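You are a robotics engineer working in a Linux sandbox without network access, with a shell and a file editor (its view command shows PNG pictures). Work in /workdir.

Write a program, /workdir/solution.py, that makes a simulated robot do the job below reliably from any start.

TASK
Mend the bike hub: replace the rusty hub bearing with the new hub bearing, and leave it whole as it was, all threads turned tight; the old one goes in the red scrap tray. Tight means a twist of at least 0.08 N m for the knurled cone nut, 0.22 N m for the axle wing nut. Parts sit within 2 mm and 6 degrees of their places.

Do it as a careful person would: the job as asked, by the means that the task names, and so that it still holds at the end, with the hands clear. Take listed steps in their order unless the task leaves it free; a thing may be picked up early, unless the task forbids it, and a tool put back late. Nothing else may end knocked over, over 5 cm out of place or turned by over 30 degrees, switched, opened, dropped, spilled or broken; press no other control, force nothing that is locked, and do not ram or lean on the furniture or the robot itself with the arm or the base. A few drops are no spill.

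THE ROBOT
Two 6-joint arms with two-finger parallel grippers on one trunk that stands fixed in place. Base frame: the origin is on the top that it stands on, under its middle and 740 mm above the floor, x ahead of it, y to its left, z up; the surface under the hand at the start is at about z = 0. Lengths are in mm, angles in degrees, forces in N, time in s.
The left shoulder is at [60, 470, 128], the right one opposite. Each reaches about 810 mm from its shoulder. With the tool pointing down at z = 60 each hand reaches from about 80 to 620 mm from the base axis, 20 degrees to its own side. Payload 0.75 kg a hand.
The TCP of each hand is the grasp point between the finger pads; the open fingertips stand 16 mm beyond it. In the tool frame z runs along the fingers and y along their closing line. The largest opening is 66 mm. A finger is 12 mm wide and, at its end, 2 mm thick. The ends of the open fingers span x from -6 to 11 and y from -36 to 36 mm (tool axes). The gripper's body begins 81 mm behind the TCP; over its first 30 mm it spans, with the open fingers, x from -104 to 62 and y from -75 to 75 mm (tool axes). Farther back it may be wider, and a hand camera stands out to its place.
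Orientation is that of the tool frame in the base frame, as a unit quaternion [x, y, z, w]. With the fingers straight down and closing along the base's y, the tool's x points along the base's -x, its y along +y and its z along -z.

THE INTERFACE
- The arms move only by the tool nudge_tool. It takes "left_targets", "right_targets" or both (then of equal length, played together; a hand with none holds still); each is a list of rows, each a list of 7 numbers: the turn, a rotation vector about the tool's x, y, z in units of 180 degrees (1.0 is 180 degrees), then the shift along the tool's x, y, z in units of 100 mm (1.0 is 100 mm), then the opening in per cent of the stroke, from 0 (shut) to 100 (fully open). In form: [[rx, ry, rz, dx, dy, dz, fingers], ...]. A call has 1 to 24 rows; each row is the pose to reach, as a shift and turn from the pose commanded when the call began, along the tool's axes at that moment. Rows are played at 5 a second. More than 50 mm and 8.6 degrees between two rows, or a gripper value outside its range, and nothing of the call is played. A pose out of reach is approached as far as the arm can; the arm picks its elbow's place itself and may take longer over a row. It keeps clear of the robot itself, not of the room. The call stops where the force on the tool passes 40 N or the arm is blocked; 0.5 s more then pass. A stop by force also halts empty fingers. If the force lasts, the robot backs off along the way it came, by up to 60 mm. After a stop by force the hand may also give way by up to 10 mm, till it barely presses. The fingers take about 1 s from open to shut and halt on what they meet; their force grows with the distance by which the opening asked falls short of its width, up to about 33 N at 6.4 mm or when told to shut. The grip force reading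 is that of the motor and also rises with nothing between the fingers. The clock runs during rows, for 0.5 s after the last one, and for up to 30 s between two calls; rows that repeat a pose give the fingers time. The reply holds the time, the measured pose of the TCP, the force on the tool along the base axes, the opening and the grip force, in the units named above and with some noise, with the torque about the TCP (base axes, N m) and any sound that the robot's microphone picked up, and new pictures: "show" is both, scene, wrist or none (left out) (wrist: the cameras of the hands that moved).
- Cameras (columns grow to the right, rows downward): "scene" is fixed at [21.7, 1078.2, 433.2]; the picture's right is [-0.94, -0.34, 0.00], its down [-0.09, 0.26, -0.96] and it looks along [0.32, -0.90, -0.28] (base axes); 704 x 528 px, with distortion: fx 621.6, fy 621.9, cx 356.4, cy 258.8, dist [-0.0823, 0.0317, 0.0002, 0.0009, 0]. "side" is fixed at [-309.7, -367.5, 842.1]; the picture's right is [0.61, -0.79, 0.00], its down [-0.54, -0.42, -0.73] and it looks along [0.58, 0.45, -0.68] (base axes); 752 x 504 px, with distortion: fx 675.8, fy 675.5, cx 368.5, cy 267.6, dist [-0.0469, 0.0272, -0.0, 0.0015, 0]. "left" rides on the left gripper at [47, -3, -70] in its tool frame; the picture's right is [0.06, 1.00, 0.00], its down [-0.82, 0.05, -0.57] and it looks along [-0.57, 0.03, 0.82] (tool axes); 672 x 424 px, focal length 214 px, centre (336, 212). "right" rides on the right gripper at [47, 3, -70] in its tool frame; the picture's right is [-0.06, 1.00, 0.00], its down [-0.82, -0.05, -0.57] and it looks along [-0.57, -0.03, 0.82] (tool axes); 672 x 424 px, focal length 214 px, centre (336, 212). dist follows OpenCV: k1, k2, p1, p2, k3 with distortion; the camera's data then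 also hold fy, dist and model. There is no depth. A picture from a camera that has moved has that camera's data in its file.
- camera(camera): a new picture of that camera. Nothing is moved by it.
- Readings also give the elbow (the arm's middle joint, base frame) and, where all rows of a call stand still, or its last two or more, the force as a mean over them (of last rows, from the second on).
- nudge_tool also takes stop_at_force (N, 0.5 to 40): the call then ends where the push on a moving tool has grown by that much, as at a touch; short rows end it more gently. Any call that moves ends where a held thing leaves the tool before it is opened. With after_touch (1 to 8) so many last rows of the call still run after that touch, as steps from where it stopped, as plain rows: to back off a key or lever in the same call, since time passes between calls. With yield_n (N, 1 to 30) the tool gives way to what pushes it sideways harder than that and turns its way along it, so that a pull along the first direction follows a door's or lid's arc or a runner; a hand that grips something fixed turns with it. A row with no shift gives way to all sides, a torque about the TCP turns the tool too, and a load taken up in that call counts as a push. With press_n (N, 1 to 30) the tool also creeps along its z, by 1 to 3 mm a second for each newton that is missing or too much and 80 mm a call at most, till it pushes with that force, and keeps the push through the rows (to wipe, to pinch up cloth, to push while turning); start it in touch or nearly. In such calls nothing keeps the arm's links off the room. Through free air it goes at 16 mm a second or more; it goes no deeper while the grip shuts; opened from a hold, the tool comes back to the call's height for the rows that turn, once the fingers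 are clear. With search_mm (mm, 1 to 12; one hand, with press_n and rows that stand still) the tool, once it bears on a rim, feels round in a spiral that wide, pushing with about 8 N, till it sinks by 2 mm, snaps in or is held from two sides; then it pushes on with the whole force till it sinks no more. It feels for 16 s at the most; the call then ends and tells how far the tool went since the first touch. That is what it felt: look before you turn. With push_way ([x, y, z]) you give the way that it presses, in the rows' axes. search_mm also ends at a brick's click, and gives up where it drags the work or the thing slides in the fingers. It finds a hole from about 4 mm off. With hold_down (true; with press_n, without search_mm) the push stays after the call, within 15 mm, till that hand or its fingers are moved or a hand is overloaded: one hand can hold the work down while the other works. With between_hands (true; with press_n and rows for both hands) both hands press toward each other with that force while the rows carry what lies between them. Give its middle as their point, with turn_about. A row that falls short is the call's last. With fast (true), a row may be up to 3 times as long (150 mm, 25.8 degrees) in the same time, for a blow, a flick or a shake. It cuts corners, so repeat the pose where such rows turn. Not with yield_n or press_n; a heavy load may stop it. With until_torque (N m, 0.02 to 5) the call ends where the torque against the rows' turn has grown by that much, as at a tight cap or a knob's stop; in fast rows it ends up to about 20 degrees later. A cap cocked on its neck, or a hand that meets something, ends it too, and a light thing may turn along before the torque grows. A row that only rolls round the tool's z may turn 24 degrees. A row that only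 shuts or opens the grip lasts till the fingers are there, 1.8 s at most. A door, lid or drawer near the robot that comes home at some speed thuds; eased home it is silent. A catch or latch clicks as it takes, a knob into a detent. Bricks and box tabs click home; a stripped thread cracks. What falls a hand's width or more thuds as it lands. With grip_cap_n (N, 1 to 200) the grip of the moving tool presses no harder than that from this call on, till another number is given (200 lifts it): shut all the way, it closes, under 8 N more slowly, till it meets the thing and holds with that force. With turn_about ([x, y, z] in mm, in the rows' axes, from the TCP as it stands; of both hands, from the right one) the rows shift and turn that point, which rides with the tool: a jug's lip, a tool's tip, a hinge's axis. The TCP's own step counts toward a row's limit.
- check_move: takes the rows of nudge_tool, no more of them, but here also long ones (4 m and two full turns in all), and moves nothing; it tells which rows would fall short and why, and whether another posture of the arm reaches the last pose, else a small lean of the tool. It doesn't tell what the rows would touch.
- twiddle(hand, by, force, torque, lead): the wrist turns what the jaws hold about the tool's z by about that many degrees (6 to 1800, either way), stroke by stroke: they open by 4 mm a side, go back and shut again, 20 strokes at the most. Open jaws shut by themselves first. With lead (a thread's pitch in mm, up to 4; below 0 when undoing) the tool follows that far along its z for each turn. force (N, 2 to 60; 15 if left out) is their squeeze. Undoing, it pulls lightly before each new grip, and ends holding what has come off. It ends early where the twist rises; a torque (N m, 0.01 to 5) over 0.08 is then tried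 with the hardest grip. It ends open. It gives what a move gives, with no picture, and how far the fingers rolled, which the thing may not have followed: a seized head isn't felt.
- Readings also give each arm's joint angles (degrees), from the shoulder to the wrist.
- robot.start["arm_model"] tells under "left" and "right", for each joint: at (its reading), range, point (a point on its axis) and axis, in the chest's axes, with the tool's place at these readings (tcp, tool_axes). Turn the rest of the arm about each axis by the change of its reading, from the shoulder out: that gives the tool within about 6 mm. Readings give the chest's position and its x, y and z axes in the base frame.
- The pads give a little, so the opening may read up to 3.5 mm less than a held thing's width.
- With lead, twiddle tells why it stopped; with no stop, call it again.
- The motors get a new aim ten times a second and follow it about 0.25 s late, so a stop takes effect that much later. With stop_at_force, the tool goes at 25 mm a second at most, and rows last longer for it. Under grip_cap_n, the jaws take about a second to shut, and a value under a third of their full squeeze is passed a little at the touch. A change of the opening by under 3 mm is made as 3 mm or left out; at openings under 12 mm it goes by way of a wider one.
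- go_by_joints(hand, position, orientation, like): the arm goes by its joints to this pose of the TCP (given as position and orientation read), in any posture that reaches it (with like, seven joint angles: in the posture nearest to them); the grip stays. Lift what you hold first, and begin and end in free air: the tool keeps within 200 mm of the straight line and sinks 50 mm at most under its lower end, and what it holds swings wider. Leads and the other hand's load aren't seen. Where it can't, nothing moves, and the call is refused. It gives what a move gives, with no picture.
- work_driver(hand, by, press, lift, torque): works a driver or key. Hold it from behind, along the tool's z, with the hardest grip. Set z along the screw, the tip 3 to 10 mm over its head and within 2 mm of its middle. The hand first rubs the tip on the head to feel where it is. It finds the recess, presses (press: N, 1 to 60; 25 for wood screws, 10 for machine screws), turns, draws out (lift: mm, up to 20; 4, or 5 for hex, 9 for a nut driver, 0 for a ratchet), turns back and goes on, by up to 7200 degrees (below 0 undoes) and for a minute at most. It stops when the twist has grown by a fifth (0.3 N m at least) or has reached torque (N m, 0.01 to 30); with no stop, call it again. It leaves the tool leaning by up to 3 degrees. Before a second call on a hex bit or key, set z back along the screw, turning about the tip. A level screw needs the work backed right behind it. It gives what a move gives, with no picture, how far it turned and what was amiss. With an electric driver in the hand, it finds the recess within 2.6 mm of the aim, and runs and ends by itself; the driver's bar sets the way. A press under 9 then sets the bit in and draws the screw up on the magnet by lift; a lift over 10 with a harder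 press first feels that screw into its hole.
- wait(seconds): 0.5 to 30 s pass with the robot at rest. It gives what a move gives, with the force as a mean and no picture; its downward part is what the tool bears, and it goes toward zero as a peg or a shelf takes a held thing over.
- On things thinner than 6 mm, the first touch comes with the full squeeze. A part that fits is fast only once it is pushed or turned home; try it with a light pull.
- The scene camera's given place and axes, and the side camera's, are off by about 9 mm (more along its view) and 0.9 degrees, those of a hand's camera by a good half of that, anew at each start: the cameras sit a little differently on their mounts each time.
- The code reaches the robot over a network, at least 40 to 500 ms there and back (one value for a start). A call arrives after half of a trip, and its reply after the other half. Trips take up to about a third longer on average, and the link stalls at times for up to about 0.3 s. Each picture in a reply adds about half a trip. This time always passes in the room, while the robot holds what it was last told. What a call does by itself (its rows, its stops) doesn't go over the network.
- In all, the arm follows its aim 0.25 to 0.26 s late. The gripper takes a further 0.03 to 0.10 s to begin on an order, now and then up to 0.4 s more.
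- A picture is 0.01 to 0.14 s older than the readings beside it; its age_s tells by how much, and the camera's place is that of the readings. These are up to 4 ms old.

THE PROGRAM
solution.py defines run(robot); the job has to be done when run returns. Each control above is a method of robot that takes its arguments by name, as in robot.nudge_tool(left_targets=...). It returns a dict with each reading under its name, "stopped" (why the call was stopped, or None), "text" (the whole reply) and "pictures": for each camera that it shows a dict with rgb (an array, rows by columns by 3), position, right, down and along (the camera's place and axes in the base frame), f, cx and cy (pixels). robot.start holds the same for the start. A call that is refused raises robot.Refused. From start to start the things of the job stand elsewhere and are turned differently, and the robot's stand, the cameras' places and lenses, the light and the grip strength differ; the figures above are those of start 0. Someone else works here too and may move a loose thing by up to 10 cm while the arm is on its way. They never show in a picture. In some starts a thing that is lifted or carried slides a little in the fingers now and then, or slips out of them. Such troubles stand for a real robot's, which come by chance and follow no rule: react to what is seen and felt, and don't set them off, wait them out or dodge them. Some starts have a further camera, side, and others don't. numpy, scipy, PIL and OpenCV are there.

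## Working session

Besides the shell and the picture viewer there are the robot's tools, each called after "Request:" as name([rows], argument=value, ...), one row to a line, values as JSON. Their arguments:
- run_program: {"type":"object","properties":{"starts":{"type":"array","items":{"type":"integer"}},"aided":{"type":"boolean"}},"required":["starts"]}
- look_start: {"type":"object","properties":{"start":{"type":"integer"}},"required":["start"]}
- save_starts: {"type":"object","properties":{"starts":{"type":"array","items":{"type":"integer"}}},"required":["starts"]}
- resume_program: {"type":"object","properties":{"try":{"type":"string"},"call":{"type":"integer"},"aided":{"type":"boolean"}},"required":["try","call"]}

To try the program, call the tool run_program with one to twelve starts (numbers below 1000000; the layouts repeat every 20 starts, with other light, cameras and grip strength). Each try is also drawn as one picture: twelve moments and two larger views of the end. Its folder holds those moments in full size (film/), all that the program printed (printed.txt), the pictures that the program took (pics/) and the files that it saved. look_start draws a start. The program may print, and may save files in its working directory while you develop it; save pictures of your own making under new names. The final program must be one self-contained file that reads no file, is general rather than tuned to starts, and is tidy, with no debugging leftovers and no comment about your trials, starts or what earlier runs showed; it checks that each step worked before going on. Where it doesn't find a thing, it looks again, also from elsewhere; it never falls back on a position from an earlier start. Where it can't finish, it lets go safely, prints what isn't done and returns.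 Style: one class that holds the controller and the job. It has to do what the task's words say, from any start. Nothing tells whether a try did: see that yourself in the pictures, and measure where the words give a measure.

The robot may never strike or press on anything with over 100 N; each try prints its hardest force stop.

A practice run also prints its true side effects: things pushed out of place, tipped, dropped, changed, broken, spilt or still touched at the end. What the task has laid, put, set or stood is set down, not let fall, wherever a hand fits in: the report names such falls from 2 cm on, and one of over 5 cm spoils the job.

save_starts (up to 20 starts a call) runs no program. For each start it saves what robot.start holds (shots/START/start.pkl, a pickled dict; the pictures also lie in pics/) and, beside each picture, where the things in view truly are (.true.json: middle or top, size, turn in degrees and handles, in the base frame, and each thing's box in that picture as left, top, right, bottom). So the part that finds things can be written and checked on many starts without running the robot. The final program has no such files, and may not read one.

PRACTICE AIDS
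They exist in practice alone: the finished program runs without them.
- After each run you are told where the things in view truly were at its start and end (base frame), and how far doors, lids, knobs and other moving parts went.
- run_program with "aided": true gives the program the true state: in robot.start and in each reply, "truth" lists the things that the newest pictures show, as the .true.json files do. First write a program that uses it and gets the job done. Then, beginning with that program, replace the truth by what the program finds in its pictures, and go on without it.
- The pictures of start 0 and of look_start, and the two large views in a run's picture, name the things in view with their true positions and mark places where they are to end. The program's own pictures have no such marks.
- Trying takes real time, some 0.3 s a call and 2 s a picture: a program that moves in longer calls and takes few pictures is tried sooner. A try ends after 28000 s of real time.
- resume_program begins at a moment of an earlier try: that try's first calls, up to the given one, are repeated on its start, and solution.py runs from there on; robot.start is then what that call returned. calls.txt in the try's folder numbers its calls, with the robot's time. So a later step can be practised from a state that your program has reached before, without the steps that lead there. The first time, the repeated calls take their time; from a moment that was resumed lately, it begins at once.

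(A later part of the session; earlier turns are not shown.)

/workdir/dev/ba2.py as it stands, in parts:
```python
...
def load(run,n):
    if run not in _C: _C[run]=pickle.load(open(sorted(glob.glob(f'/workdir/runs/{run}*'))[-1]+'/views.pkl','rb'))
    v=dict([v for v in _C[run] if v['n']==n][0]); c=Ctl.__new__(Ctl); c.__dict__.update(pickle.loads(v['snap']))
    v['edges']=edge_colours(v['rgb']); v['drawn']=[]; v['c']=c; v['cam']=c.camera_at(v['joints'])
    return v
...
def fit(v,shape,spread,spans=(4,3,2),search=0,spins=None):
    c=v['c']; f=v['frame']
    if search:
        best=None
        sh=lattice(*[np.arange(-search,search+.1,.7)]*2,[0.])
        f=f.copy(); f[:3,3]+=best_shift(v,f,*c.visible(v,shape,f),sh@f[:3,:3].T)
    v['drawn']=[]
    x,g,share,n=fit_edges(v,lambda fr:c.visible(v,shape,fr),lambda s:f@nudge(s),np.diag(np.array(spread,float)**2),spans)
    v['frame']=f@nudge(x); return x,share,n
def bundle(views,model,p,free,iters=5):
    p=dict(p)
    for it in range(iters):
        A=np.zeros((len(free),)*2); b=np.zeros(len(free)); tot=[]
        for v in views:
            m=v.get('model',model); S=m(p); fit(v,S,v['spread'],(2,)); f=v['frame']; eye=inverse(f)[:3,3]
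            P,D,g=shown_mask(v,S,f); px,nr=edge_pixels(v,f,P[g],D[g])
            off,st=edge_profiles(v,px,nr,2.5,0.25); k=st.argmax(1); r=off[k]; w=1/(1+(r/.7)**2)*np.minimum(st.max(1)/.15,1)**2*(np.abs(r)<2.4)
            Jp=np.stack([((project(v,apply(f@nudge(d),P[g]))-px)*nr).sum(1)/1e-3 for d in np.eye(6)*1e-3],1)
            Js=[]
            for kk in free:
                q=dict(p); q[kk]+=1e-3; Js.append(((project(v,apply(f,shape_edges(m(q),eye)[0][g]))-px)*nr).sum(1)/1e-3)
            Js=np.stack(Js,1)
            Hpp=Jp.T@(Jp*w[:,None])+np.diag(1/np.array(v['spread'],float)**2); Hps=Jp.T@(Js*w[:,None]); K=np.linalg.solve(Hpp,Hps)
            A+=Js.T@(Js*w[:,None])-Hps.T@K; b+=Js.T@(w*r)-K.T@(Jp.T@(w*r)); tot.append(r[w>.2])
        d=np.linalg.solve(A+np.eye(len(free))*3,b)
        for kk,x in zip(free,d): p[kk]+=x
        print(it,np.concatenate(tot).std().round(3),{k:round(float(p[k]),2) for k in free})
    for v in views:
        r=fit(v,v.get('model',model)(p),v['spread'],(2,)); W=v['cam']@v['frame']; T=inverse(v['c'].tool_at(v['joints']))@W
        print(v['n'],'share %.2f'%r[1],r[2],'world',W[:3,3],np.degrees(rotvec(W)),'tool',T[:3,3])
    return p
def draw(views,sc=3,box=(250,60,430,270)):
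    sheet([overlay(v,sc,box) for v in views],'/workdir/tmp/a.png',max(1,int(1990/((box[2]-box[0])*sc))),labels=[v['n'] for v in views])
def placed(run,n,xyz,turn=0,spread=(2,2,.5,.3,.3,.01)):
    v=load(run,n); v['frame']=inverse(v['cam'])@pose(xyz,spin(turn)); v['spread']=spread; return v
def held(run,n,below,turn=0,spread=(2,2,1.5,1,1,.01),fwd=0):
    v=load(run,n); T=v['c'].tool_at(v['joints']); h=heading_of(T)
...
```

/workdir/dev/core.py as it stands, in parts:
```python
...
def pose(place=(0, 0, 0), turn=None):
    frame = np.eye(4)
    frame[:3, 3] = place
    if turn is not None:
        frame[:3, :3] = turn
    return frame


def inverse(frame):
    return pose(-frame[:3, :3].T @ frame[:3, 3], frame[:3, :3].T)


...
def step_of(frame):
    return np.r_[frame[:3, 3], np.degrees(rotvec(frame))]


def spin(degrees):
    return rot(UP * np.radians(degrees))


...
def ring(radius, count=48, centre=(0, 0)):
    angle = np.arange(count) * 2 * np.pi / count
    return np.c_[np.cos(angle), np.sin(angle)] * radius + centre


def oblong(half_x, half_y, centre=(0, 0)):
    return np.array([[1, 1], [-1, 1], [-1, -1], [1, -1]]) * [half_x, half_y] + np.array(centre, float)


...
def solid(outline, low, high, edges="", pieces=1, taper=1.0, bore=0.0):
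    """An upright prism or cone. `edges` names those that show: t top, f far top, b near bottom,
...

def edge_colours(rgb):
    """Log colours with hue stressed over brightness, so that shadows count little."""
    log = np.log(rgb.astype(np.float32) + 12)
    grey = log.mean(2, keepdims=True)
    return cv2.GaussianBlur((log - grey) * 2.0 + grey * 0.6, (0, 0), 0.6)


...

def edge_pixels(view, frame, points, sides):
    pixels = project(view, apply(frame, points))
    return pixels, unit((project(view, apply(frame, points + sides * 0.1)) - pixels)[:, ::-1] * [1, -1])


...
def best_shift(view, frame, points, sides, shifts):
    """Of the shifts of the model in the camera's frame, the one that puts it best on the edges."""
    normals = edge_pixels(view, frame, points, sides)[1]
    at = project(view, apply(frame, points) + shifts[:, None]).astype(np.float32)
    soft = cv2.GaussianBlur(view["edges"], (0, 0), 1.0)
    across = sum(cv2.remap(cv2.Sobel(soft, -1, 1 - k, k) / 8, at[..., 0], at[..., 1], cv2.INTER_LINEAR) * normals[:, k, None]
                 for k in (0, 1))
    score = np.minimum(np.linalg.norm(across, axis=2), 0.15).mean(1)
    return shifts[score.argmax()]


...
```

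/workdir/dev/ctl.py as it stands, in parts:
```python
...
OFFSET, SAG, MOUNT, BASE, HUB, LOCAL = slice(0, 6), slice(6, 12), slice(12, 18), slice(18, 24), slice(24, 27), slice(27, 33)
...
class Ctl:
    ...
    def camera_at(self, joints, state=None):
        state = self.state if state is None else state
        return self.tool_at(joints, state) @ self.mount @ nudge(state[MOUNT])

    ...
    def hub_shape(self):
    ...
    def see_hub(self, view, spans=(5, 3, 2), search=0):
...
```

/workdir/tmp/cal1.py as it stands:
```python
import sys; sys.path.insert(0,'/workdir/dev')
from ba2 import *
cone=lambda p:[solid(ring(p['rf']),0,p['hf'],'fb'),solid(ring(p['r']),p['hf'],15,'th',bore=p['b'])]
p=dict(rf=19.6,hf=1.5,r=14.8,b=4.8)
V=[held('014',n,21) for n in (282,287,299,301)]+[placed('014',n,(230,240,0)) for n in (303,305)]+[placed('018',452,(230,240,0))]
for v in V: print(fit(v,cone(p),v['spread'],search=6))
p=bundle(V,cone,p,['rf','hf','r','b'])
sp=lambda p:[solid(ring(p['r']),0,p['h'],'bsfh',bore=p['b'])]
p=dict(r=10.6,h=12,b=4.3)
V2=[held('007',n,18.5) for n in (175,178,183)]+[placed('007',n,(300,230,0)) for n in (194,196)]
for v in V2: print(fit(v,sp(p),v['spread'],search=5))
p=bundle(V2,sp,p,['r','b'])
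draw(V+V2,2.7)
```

View /workdir/tmp/a.png

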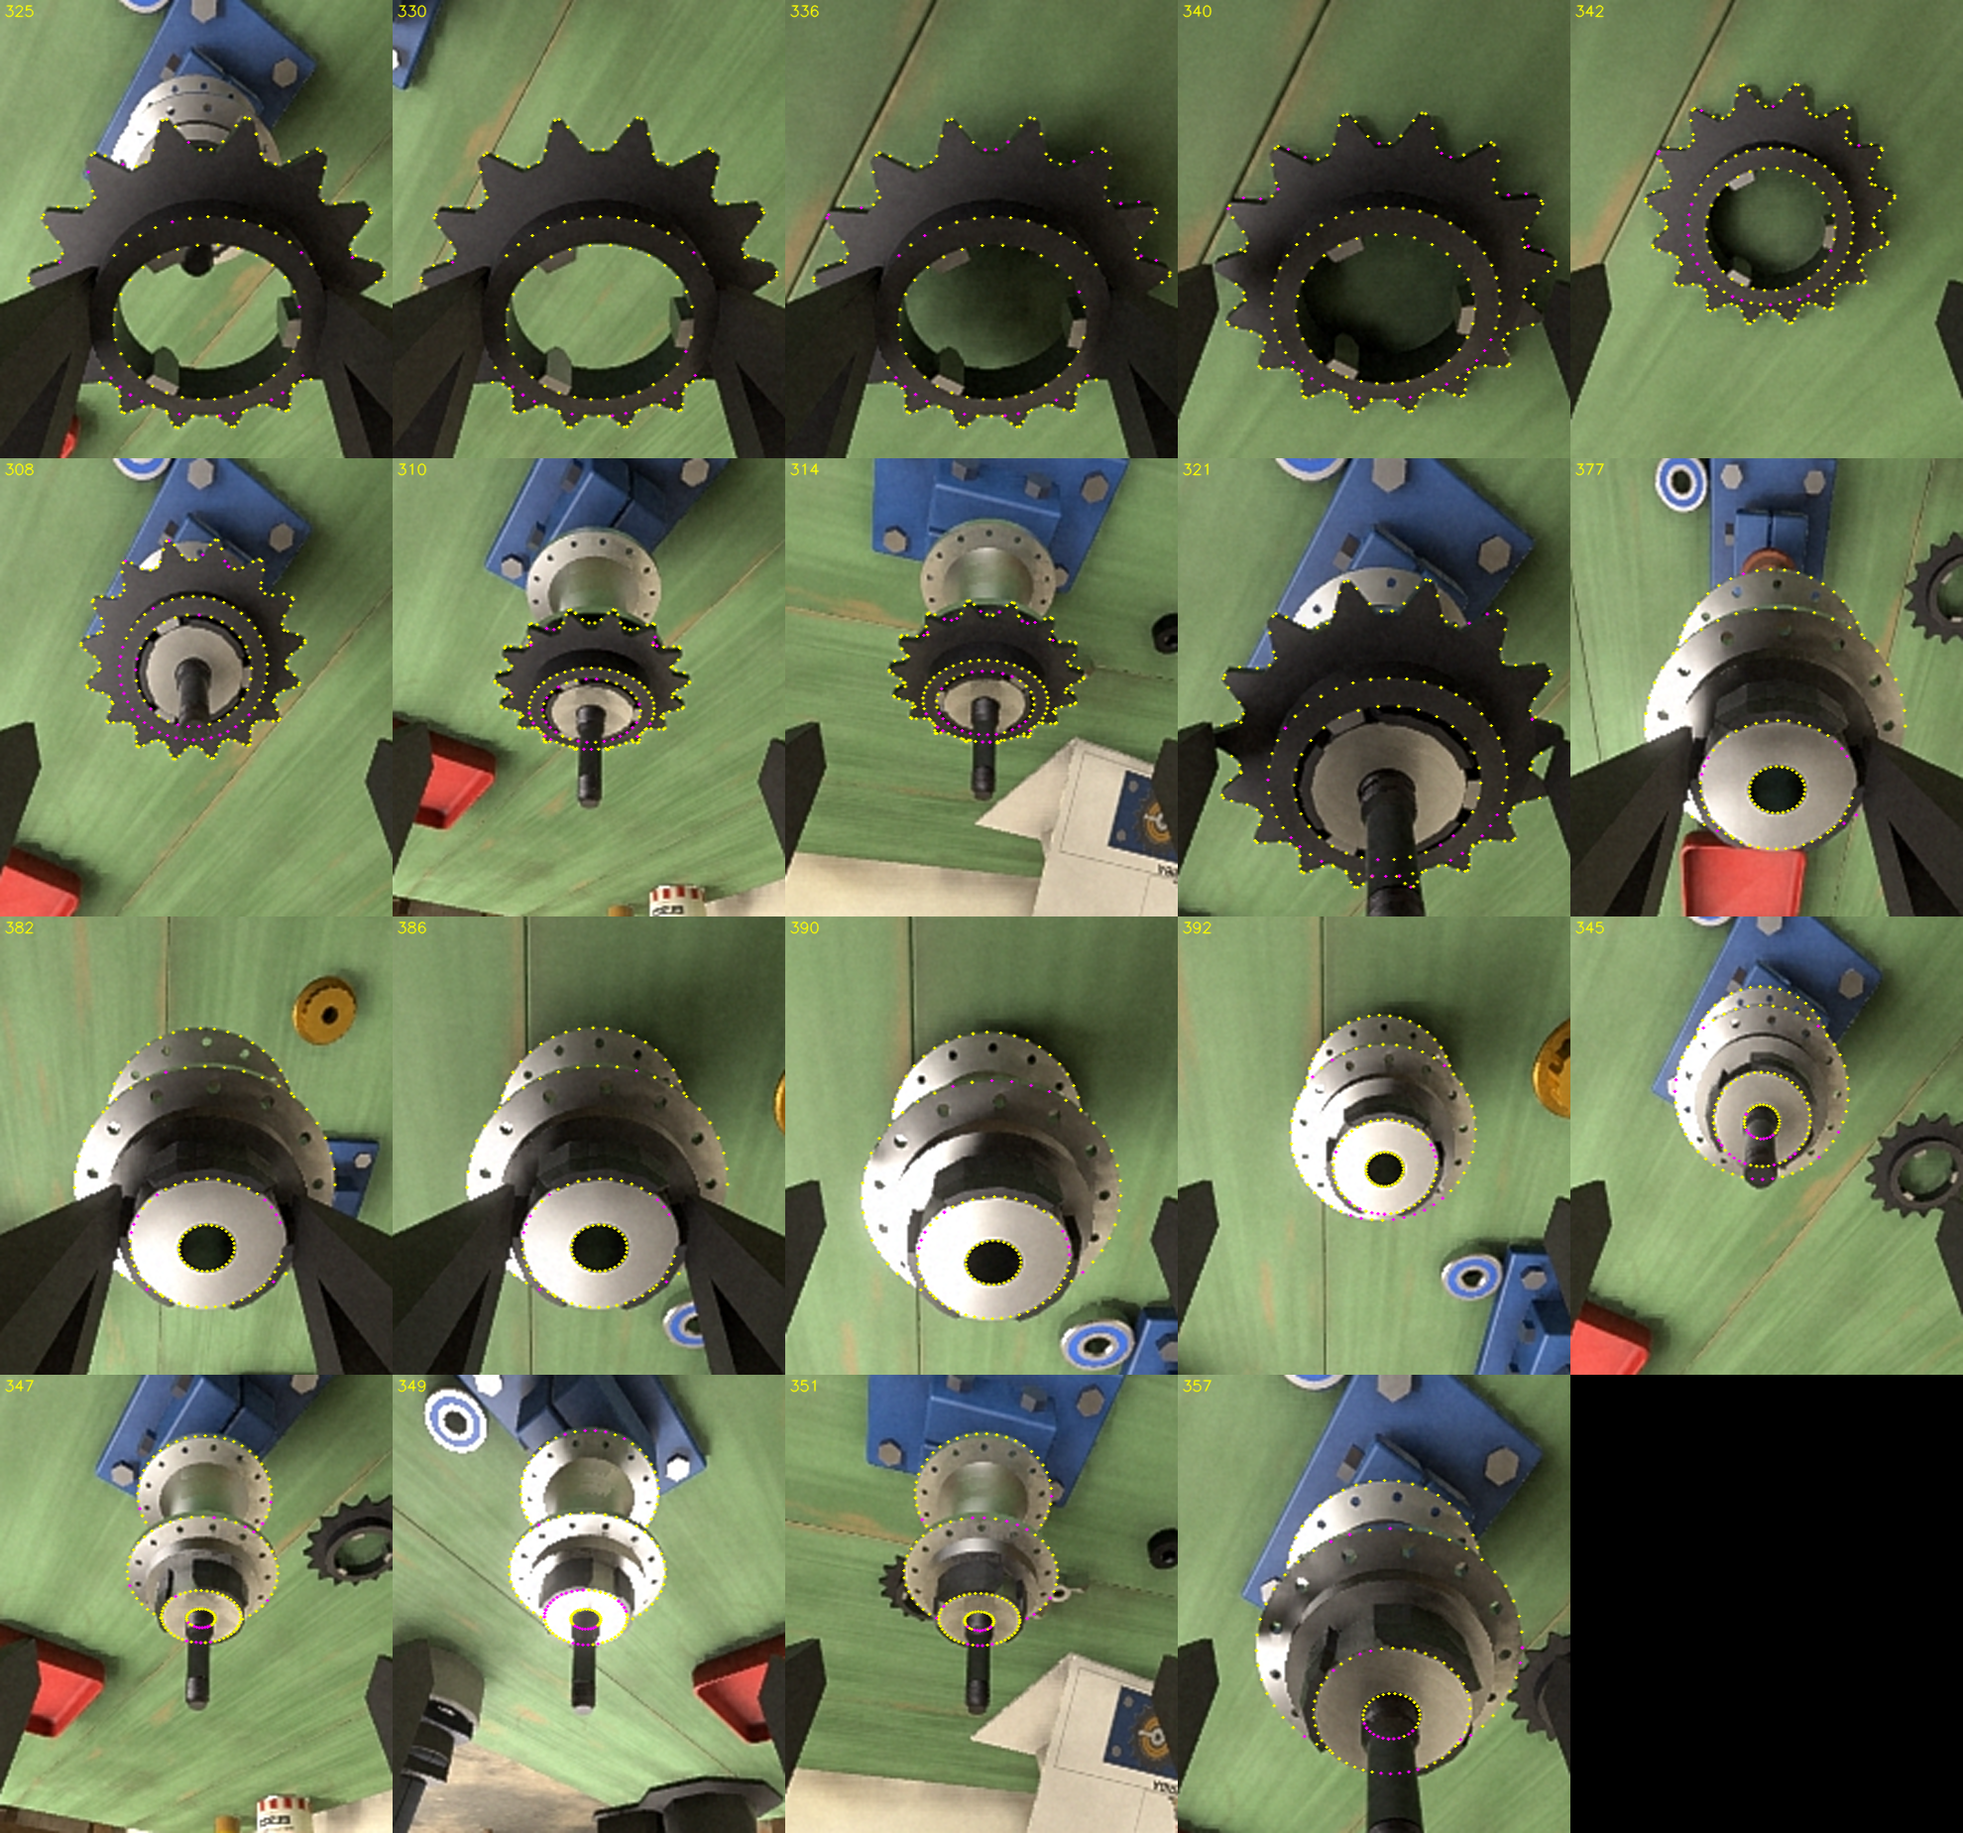

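```bash
cd /workdir; python3 - <<'E'
import re
s=open('dev/core.py').read()
a=s.index('def edge_colours'); b=s.index('def edge_pixels')
s=s[:a]+'''def stress_hue(colours):
    """Relative colours with hue stressed over brightness, so that shadows count little."""
    grey = colours.mean(-1, keepdims=True)
    return (colours - grey) * 2.0 + grey * 0.6


def edge_colours(rgb):
    return cv2.GaussianBlur(rgb.astype(np.float32) + 12, (0, 0), 0.6)


def edge_profiles(view, pixels, normals, span, step=0.5):
    """The strength of colour change across each point, for offsets along its normal."""
    offsets = np.arange(-span - step, span + step * 1.5, step)
    colours = 0
    for aside in (-0.8, 0, 0.8):
        at = pixels[:, None] + normals[:, None] * offsets[:, None] + aside * normals[:, None, ::-1] * [-1, 1]
        at = at.astype(np.float32)
        colours += cv2.remap(view["edges"], at[..., 0], at[..., 1], cv2.INTER_CUBIC, borderMode=cv2.BORDER_REPLICATE) / 3
    colours = stress_hue(colours / colours.mean(1, keepdims=True))
    return offsets[1:-1], np.linalg.norm(colours[:, 2:] - colours[:, :-2], axis=2) / (2 * step)


'''+s[b:]
s=s.replace('soft = cv2.GaussianBlur(view["edges"], (0, 0), 1.0)','soft = cv2.GaussianBlur(stress_hue(np.log(view["edges"])), (0, 0), 1.0)')
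open('dev/core.py','w').write(s)
s=open('dev/ba2.py').read()
s=s.replace("""    c=v['c']; f=v['frame']
    if search:""","""    c=v['c']; f=v['frame']
    if 'anchor' in v: f=v['anchor']; spans=(3,2,2)
    if search:""")
s=s.replace("    p=dict(p)\n","    p=dict(p)\n    for v in views: v.setdefault('anchor',v['frame'])\n")
s=s.replace("b+=Js.T@(w*r)-K.T@(Jp.T@(w*r))","x0=step_of(inverse(v['anchor'])@f); b+=Js.T@(w*r)-K.T@(Jp.T@(w*r)-x0/np.array(v['spread'],float)**2)")
s=s.replace("v['spread']=spread; return v\nE","XX")
s+='''
def stand(run,n,z,turn=0,spread=(.3,.3,.2,.1,.1,.01)):
    v=load(run,n); c=v['c']; c.stack=[k for k in c.stack]; 
    shape=c.hub_shape()
    for i,b in enumerate(shape):
        if i>=len(STAND) and b['low']<116: shape[i]=dict(b,edges='')
    c.hub_shape=lambda: shape
    c.see_hub(v); v['drawn']=[]; v['cam']=c.camera_at(v['joints']); v['frame']=v['anchor']=inverse(v['cam'])@pose([*c.state[HUB][:2],z],spin(turn)); v['spread']=spread; return v
'''
open('dev/ba2.py','w').write(s)
E
python3 tmp/cal1.py | grep -v array; python3 tmp/cal2.py | grep -v array
```

```text
0 0.565 {'rf': 19.73, 'hf': 1.81, 'r': 14.86, 'b': 5.07}
1 0.484 {'rf': 19.73, 'hf': 2.03, 'r': 14.85, 'b': 5.13}
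2 0.467 {'rf': 19.72, 'hf': 2.13, 'r': 14.84, 'b': 5.14}
3 0.471 {'rf': 19.72, 'hf': 2.22, 'r': 14.84, 'b': 5.13}
4 0.473 {'rf': 19.72, 'hf': 2.24, 'r': 14.85, 'b': 5.14}
282 share 0.79 82 world [252.79  99.93 174.59] [ 0.36  0.41 97.38] tool [ 0.44  0.04 21.69]
287 share 0.96 82 world [228.89 239.92 210.4 ] [  0.31  -0.23 -29.88] tool [ 0.38  0.15 21.59]
299 share 0.94 82 world [229.94 240.33  13.98] [ -0.22  -0.49 -29.9 ] tool [ 0.29  0.09 21.76]
301 share 0.98 82 world [229.95 238.54   0.3 ] [  0.23  -0.18 -30.34] tool [ 0.48  0.11 21.47]
303 share 0.96 112 world [230.06 238.61   0.28] [ 0.01 -0.06  0.  ] tool [-0.44  0.02 19.92]
305 share 0.91 116 world [230.12 238.51   0.68] [-0.04  0.01 -0.  ] tool [-0.98 -0.13 63.74]
452 share 0.84 117 world [230.53 236.64   0.12] [ 0.04 -0.01  0.  ] tool [-44.85  97.52 199.44]
0 0.55 {'r': 10.74, 'b': 4.47}
1 0.506 {'r': 10.77, 'b': 4.57}
2 0.478 {'r': 10.78, 'b': 4.65}
3 0.471 {'r': 10.79, 'b': 4.7}
4 0.442 {'r': 10.79, 'b': 4.74}
175 share 0.82 62 world [251.65 102.44 231.99] [ -0.13   0.48 -60.47] tool [-1.53  0.06 15.87]
178 share 0.79 63 world [299.08 229.47 233.38] [  0.22   0.45 -30.07] tool [-1.48  0.02 15.9 ]
183 share 0.92 63 world [301.5  228.94  17.47] [  0.36   0.7  -30.21] tool [-1.35  0.02 15.71]
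194 share 0.89 88 world [301.62 228.58   0.82] [ 0.12 -0.15  0.  ] tool [-1.99  0.21 17.77]
196 share 0.89 88 world [301.64 228.43   0.45] [-0.04 -0.1  -0.  ] tool [-4.1  -0.64 62.54]
[np.float64(0.72), np.float64(0.35), np.float64(0.41)]
[np.float64(0.74), np.float64(0.3), np.float64(0.31)]
[np.float64(0.66), np.float64(0.46), np.float64(0.33)]
[np.float64(0.7), np.float64(0.76), np.float64(0.7)]
[np.float64(0.83), np.float64(0.84), np.float64(0.32)]
[np.float64(0.79), np.float64(0.29), np.float64(0.67)]
[np.float64(0.78), np.float64(0.79), np.float64(0.78)]
[np.float64(0.71), np.float64(0.72), np.float64(0.72)]
[np.float64(0.7), np.float64(0.66), np.float64(0.7)]
0 0.509 {'root': 29.2, 'tip': 34.56, 'rs': 0.34, 'ts': 0.06, 't': 3.17, 'r': 21.7, 'b': 16.82}
1 0.429 {'root': 29.13, 'tip': 34.48, 'rs': 0.34, 'ts': 0.06, 't': 3.39, 'r': 21.78, 'b': 17.05}
2 0.344 {'root': 29.09, 'tip': 34.46, 'rs': 0.34, 'ts': 0.05, 't': 3.47, 'r': 21.78, 'b': 17.11}
3 0.327 {'root': 29.07, 'tip': 34.46, 'rs': 0.34, 'ts': 0.05, 't': 3.49, 'r': 21.78, 'b': 17.13}
4 0.33 {'root': 29.06, 'tip': 34.45, 'rs': 0.34, 'ts': 0.05, 't': 3.49, 'r': 21.78, 'b': 17.13}
325 share 0.87 152 world [255.78  99.23 178.39] [-0.13 -0.05  0.79] tool [ 0.72 -0.03 18.74]
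330 share 0.93 152 world [379.42  91.17 208.63] [-0.25  0.13  0.39] tool [ 0.72 -0.04 18.74]
336 share 0.84 151 world [379.57  90.57  16.36] [-0.61 -0.53  0.6 ] tool [ 0.73 -0.05 18.73]
340 share 0.86 197 world [378.91  90.49  -0.13] [-0.1  -0.14 -0.01] tool [ 0.68  0.23 23.6 ]
342 share 0.89 208 world [378.81  90.29   0.48] [-0.18 -0.09 -0.1 ] tool [-0.14 -0.44 64.52]
308 share 0.82 208 world [253.95  99.55 117.46] [-0.22 -0.05  0.  ] tool [-1.64 -2.08 81.07]
310 share 0.82 188 world [253.9   99.61 117.31] [-0.04 -0.    0.11] tool [-17.24   1.16  97.17]
314 share 0.77 186 world [253.22  98.79 117.36] [ 0.03 -0.07 -0.06] tool [-14.84   1.58  98.45]
321 share 0.86 191 world [253.96  99.3  117.1 ] [-0.02 -0.17 22.35] tool [ 0.24  0.42 18.67]
0 0.606 {'r1': 27.45, 'z1': 9.06, 'z2': 54.96, 'rd': 14.03, 'b': 5.26}
1 0.584 {'r1': 27.73, 'z1': 9.3, 'z2': 53.97, 'rd': 14.04, 'b': 5.26}
2 0.49 {'r1': 27.82, 'z1': 9.49, 'z2': 53.52, 'rd': 14.03, 'b': 5.27}
3 0.457 {'r1': 27.85, 'z1': 9.58, 'z2': 53.34, 'rd': 14.02, 'b': 5.28}
4 0.454 {'r1': 27.85, 'z1': 9.59, 'z2': 53.28, 'rd': 14.01, 'b': 5.27}
377 share 0.94 126 world [253.03  98.58 180.96] [ -0.96  -1.05 -89.66] tool [-1.06  0.1  78.56]
382 share 0.94 126 world [146.94 230.71 193.13] [ -1.07  -1.44 -90.03] tool [-1.17  0.1  78.61]
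386 share 0.94 125 world [150.49 228.16  14.19] [ -1.06  -1.62 -89.91] tool [-1.15  0.11 78.52]
390 share 0.91 141 world [151.   225.46   0.54] [ 0.33  0.01 -0.  ] tool [-1.58  0.35 77.72]
392 share 0.91 148 world [150.93 225.48   1.07] [ 0.4   0.05 -0.  ] tool [ -4.44   1.56 124.48]
345 share 0.79 147 world [254.24  99.54  57.76] [ 0.36  0.17 -0.  ] tool [  2.29  -2.97 140.64]
347 share 0.88 150 world [253.57 100.82  58.01] [ 0.46  0.13 -0.  ] tool [ 11.4    2.53 155.34]
349 share 0.77 150 world [255.97 100.9   58.32] [ 0.1  -0.23 -0.  ] tool [ 13.44  -0.94 149.58]
351 share 0.81 151 world [252.51  98.58  57.82] [ 0.05  0.51 -0.  ] tool [ 12.33  -0.37 151.41]
357 share 0.79 140 world [254.31  99.74  57.32] [ 0.4   0.17 -0.  ] tool [ 1.25  1.5  76.16]
```

```bash
cd /workdir; cat > tmp/cal3.py <<'E'
import sys; sys.path.insert(0,'/workdir/dev')
from ba2 import *
sh=lambda p:[solid(ring(19),0,6),solid(ring(p['r1']),p['z1']-3,p['z1'],'t'),solid(ring(14),9,53),solid(ring(p['r2']),p['z2']-3,p['z2'],'t'),solid(ring(19),56,60),solid(ring(p['rd']),60,p['top'],'th',bore=p['b'])]
p=dict(r1=27.5,r2=27.5,z1=9,z2=54,rd=14,b=5.3,top=72)
V2=[stand('014',n,57) for n in (345,347,349,351,357)]
p=bundle(V2,sh,p,['r1','r2','z1','z2','rd','b','top'])
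ax=lambda p:[solid(oblong(19.8,27.3),8,33.3),solid(ring(p['rc']),p['zc'],55,'s',2),solid(ring(p['r']),55,128,'s',4),solid(ring(5),128,137),solid(ring(p['r2']),139,p['top']-1.5,'s',3),solid(ring(p['r2']),p['top']-1.5,p['top'],'f',taper=p['tp'])]
p=dict(rc=9,zc=46,r=5,r2=4,top=165,tp=.8)
V=[stand('018',n,0) for n in (443,445,447,449,452,454)]
p=bundle(V,ax,p,['rc','r','r2','top'])
draw(V2+V,2.7,(250,60,430,290))
E
python3 tmp/cal3.py
```

```text
0 0.574 {'r1': 28.11, 'r2': 28.0, 'z1': 8.55, 'z2': 53.12, 'rd': 14.11, 'b': 5.33, 'top': 71.92}
1 0.434 {'r1': 28.24, 'r2': 28.13, 'z1': 8.33, 'z2': 52.8, 'rd': 14.15, 'b': 5.36, 'top': 71.88}
2 0.428 {'r1': 28.26, 'r2': 28.16, 'z1': 8.14, 'z2': 52.69, 'rd': 14.16, 'b': 5.38, 'top': 71.89}
3 0.445 {'r1': 28.26, 'r2': 28.16, 'z1': 8.07, 'z2': 52.65, 'rd': 14.16, 'b': 5.39, 'top': 71.91}
4 0.445 {'r1': 28.25, 'r2': 28.17, 'z1': 8.05, 'z2': 52.63, 'rd': 14.15, 'b': 5.4, 'top': 71.92}
345 share 0.79 146 world [254.51  98.91  57.  ] [-0.01  0.03  0.  ] tool [  1.54  -3.07 141.39]
347 share 0.88 150 world [254.63  98.93  57.09] [0.01 0.03 0.  ] tool [  9.99   2.45 157.29]
349 share 0.78 150 world [254.55  98.94  56.96] [-0.04  0.03 -0.  ] tool [ 11.86  -0.92 152.03]
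351 share 0.81 151 world [254.32  98.89  56.99] [ 0.03  0.01 -0.  ] tool [ 10.98  -0.37 153.09]
357 share 0.81 140 world [254.66  99.    56.97] [0.   0.02 0.  ] tool [ 0.39  1.46 76.56]
0 0.445 {'rc': 8.88, 'r': 4.74, 'r2': 3.75, 'top': 165.02}
1 0.324 {'rc': 8.81, 'r': 4.69, 'r2': 3.71, 'top': 165.03}
2 0.303 {'rc': 8.8, 'r': 4.67, 'r2': 3.7, 'top': 165.03}
3 0.306 {'rc': 8.8, 'r': 4.68, 'r2': 3.7, 'top': 165.04}
4 0.311 {'rc': 8.78, 'r': 4.68, 'r2': 3.7, 'top': 165.03}
443 share 0.81 79 world [254.47  98.5    0.  ] [ 0.01 -0.02 -0.  ] tool [ -0.72   1.12 203.27]
445 share 0.93 92 world [254.49  98.38   0.11] [ 0.04  0.01 -0.  ] tool [ 35.71   0.4  209.4 ]
447 share 0.87 92 world [254.32  98.34   0.01] [-0.01 -0.02 -0.  ] tool [ 32.72  -4.03 204.6 ]
449 share 0.96 92 world [254.2   98.29  -0.14] [ 0.03 -0.05  0.  ] tool [ 34.79   3.15 207.39]
452 share 0.90 90 world [254.19  98.2   -0.1 ] [ 0.01 -0.06  0.  ] tool [-68.46 -41.18 199.11]
454 share 0.94 89 world [254.18  98.17   0.12] [ 0.02 -0.02  0.  ] tool [-22.06 -48.66 167.53]
```

View /workdir/tmp/a.png

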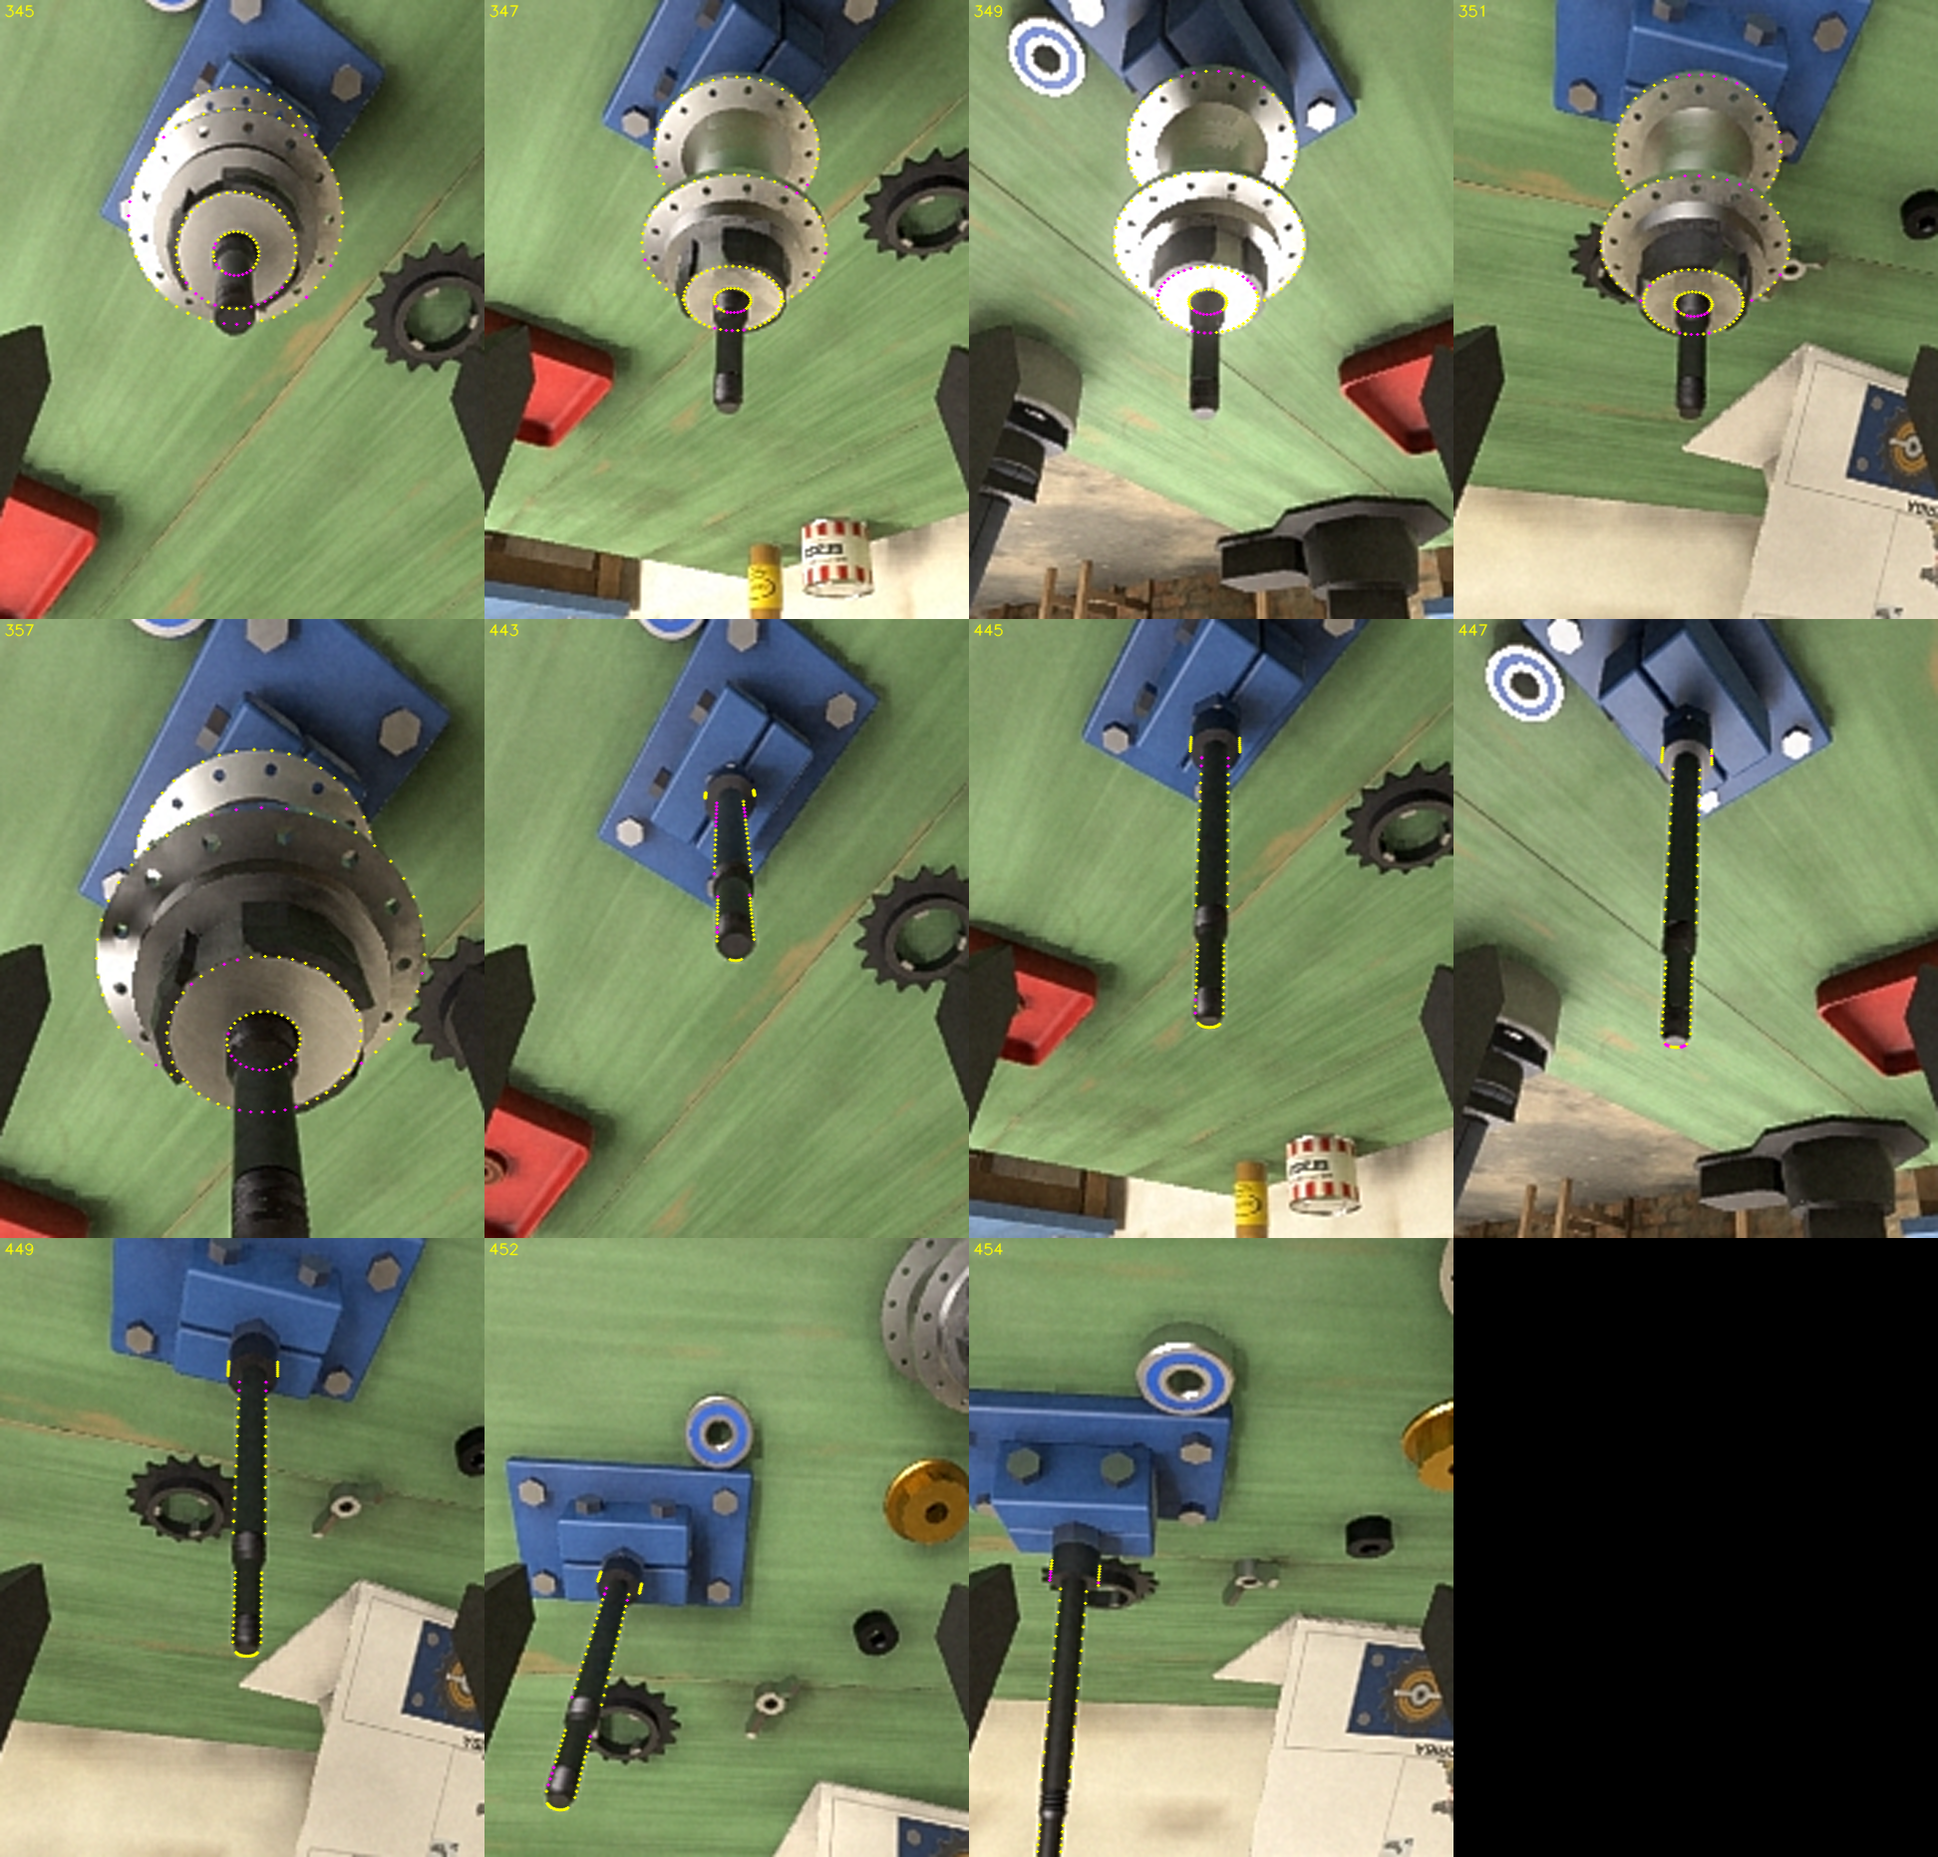

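```bash
cd /workdir; python3 - <<'E'
s=open('dev/core.py').read()
s=s.replace("return cv2.GaussianBlur(rgb.astype(np.float32) + 12, (0, 0), 0.6)","return cv2.GaussianBlur((rgb.astype(np.float32) + 12) ** 2, (0, 0), 0.6)")
s=s.replace("colours = stress_hue(colours / colours.mean(1, keepdims=True))","colours = stress_hue(colours / colours.mean(1, keepdims=True) / 2)")
s=s.replace('stress_hue(np.log(view["edges"]))','stress_hue(np.log(view["edges"]) / 2)')
open('dev/core.py','w').write(s)
E
python3 tmp/cal3.py; python3 tmp/cal1.py | grep -v array;  python3 tmp/cal2.py | grep -v array | grep -v float64
```

```text
0 0.565 {'r1': 28.1, 'r2': 28.01, 'z1': 8.66, 'z2': 53.15, 'rd': 14.09, 'b': 5.37, 'top': 71.95}
1 0.416 {'r1': 28.21, 'r2': 28.14, 'z1': 8.4, 'z2': 52.83, 'rd': 14.12, 'b': 5.42, 'top': 71.95}
2 0.416 {'r1': 28.24, 'r2': 28.17, 'z1': 8.27, 'z2': 52.73, 'rd': 14.12, 'b': 5.44, 'top': 71.96}
3 0.425 {'r1': 28.24, 'r2': 28.19, 'z1': 8.22, 'z2': 52.7, 'rd': 14.12, 'b': 5.45, 'top': 71.98}
4 0.434 {'r1': 28.24, 'r2': 28.19, 'z1': 8.19, 'z2': 52.69, 'rd': 14.12, 'b': 5.45, 'top': 71.98}
345 share 0.80 146 world [254.42  98.94  56.99] [-0.01  0.03  0.  ] tool [  1.45  -3.07 141.63]
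347 share 0.86 150 world [254.58  98.91  57.08] [ 0.01  0.03 -0.  ] tool [  9.9    2.49 157.53]
349 share 0.82 150 world [254.53  98.91  56.95] [-0.04  0.03 -0.  ] tool [ 11.81  -0.93 152.21]
351 share 0.81 151 world [254.38  98.92  56.98] [0.02 0.01 0.  ] tool [ 10.95  -0.36 153.14]
357 share 0.80 140 world [254.55  99.03  57.04] [ 0.01  0.02 -0.  ] tool [ 0.28  1.47 76.82]
0 0.372 {'rc': 9.03, 'r': 4.79, 'r2': 3.81, 'top': 165.05}
1 0.309 {'rc': 9.04, 'r': 4.77, 'r2': 3.79, 'top': 165.08}
2 0.294 {'rc': 9.04, 'r': 4.76, 'r2': 3.79, 'top': 165.09}
3 0.302 {'rc': 9.05, 'r': 4.75, 'r2': 3.79, 'top': 165.1}
4 0.307 {'rc': 9.04, 'r': 4.76, 'r2': 3.79, 'top': 165.09}
443 share 0.83 78 world [254.41  98.51  -0.  ] [ 0.   -0.02 -0.  ] tool [ -0.87   1.12 203.55]
445 share 0.93 92 world [254.46  98.36   0.1 ] [ 0.04  0.01 -0.  ] tool [ 35.62   0.44 209.58]
447 share 0.91 92 world [254.29  98.27   0.02] [-0.01 -0.02  0.  ] tool [ 32.7   -4.05 204.79]
449 share 0.96 92 world [254.19  98.27  -0.15] [ 0.03 -0.05 -0.  ] tool [ 34.84   3.12 207.42]
452 share 0.88 90 world [254.19  98.24  -0.1 ] [-0.   -0.06 -0.  ] tool [-68.52 -41.23 199.22]
454 share 0.94 88 world [254.18  98.24   0.11] [ 0.01 -0.01  0.  ] tool [-22.06 -48.67 167.58]
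0 0.584 {'rf': 19.74, 'hf': 1.74, 'r': 14.87, 'b': 5.09}
1 0.512 {'rf': 19.76, 'hf': 1.94, 'r': 14.87, 'b': 5.14}
2 0.525 {'rf': 19.76, 'hf': 2.08, 'r': 14.87, 'b': 5.15}
3 0.532 {'rf': 19.76, 'hf': 2.18, 'r': 14.86, 'b': 5.15}
4 0.532 {'rf': 19.76, 'hf': 2.14, 'r': 14.86, 'b': 5.15}
282 share 0.80 82 world [252.74 100.16 174.46] [ 0.77  0.06 97.38] tool [ 0.21  0.06 21.82]
287 share 0.94 82 world [229.   239.98 210.4 ] [  0.68  -0.37 -29.88] tool [ 0.32  0.25 21.59]
299 share 0.90 82 world [229.99 240.36  14.04] [  0.03  -0.71 -29.9 ] tool [ 0.25  0.14 21.7 ]
301 share 0.82 82 world [230.03 238.55   0.34] [  0.4   -0.48 -30.34] tool [ 0.41  0.15 21.43]
303 share 0.82 112 world [230.2  238.54   0.08] [ 0.02 -0.07  0.  ] tool [-0.6   0.03 20.12]
305 share 0.88 116 world [230.12 238.49   0.73] [-0.   -0.01  0.  ] tool [-0.99 -0.15 63.69]
452 share 0.86 117 world [230.53 236.61   0.24] [ 0.03 -0.01 -0.  ] tool [-44.86  97.48 199.32]
0 0.57 {'r': 10.75, 'b': 4.51}
1 0.494 {'r': 10.78, 'b': 4.63}
2 0.476 {'r': 10.8, 'b': 4.72}
3 0.415 {'r': 10.8, 'b': 4.78}
4 0.371 {'r': 10.8, 'b': 4.81}
175 share 0.85 62 world [251.54 102.53 232.17] [  0.08   0.4  -60.47] tool [-1.39  0.   15.7 ]
178 share 0.83 63 world [298.97 229.54 233.57] [  0.12   0.33 -30.07] tool [-1.35  0.03 15.71]
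183 share 0.92 62 world [301.42 228.98  17.59] [  0.27   0.53 -30.21] tool [-1.26  0.01 15.58]
194 share 0.88 88 world [301.56 228.61   0.91] [ 0.1  -0.14  0.  ] tool [-1.92  0.22 17.68]
196 share 0.90 88 world [301.6  228.46   0.65] [-0.04 -0.08 -0.  ] tool [-4.06 -0.64 62.35]
0 0.483 {'root': 29.25, 'tip': 34.61, 'rs': 0.34, 'ts': 0.06, 't': 3.14, 'r': 21.7, 'b': 16.87}
1 0.41 {'root': 29.16, 'tip': 34.52, 'rs': 0.34, 'ts': 0.06, 't': 3.39, 'r': 21.77, 'b': 17.07}
2 0.336 {'root': 29.11, 'tip': 34.49, 'rs': 0.34, 'ts': 0.06, 't': 3.47, 'r': 21.78, 'b': 17.13}
3 0.331 {'root': 29.1, 'tip': 34.49, 'rs': 0.34, 'ts': 0.05, 't': 3.48, 'r': 21.78, 'b': 17.14}
4 0.328 {'root': 29.09, 'tip': 34.48, 'rs': 0.34, 'ts': 0.05, 't': 3.5, 'r': 21.78, 'b': 17.14}
325 share 0.87 152 world [255.78  99.23 178.41] [-0.07 -0.07  0.82] tool [ 0.72 -0.02 18.72]
330 share 0.91 152 world [379.43  91.16 208.64] [-0.21  0.1   0.42] tool [ 0.71 -0.04 18.73]
336 share 0.83 152 world [379.58  90.55  16.35] [-0.66 -0.51  0.61] tool [ 0.71 -0.05 18.73]
340 share 0.86 197 world [378.91  90.48  -0.12] [-0.09 -0.14 -0.01] tool [ 0.68  0.23 23.58]
342 share 0.88 208 world [378.79  90.29   0.54] [-0.14 -0.1  -0.1 ] tool [-0.13 -0.46 64.46]
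308 share 0.82 208 world [253.94  99.62 117.49] [-0.19 -0.05  0.01] tool [-1.64 -2.08 81.  ]
310 share 0.78 188 world [253.79  99.69 117.48] [-0.01  0.01  0.18] tool [-17.21   1.15  97.06]
314 share 0.75 187 world [253.15  98.8  117.43] [ 0.04 -0.07 -0.07] tool [-14.81   1.56  98.31]
321 share 0.85 191 world [254.02  99.37 117.02] [ 0.11 -0.06 -0.16] tool [ 0.24  0.41 18.7 ]
0 0.587 {'r1': 27.43, 'z1': 9.15, 'z2': 55.0, 'rd': 14.02, 'b': 5.34}
1 0.573 {'r1': 27.72, 'z1': 9.47, 'z2': 53.95, 'rd': 14.02, 'b': 5.35}
2 0.468 {'r1': 27.82, 'z1': 9.66, 'z2': 53.5, 'rd': 14.01, 'b': 5.36}
3 0.446 {'r1': 27.84, 'z1': 9.74, 'z2': 53.33, 'rd': 14.0, 'b': 5.36}
4 0.444 {'r1': 27.85, 'z1': 9.78, 'z2': 53.26, 'rd': 13.99, 'b': 5.36}
377 share 0.95 126 world [253.06  98.59 180.95] [ -0.95  -1.06 -89.66] tool [-1.05  0.13 78.56]
382 share 0.94 126 world [146.96 230.77 193.09] [ -1.01  -1.39 -90.03] tool [-1.11  0.11 78.64]
386 share 0.94 125 world [150.48 228.14  14.16] [ -1.07  -1.6  -89.91] tool [-1.17  0.1  78.55]
390 share 0.92 141 world [151.   225.42   0.5 ] [0.33 0.02 0.  ] tool [-1.63  0.35 77.77]
392 share 0.92 148 world [150.93 225.44   1.01] [ 0.39  0.05 -0.  ] tool [ -4.48   1.56 124.55]
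345 share 0.81 147 world [254.15  99.55  57.76] [ 0.36  0.19 -0.  ] tool [  2.2   -3.   140.87]
347 share 0.88 150 world [253.42 100.93  58.01] [ 0.47  0.14 -0.  ] tool [ 11.34   2.56 155.47]
349 share 0.83 150 world [255.94 100.85  58.27] [ 0.17 -0.24 -0.  ] tool [ 13.38  -0.97 149.73]
351 share 0.79 151 world [252.82  98.64  57.63] [ 0.07  0.42 -0.  ] tool [ 12.12  -0.34 151.7 ]
357 share 0.77 140 world [254.15  99.82  57.59] [ 0.4   0.22 -0.  ] tool [ 1.21  1.46 76.21]
```

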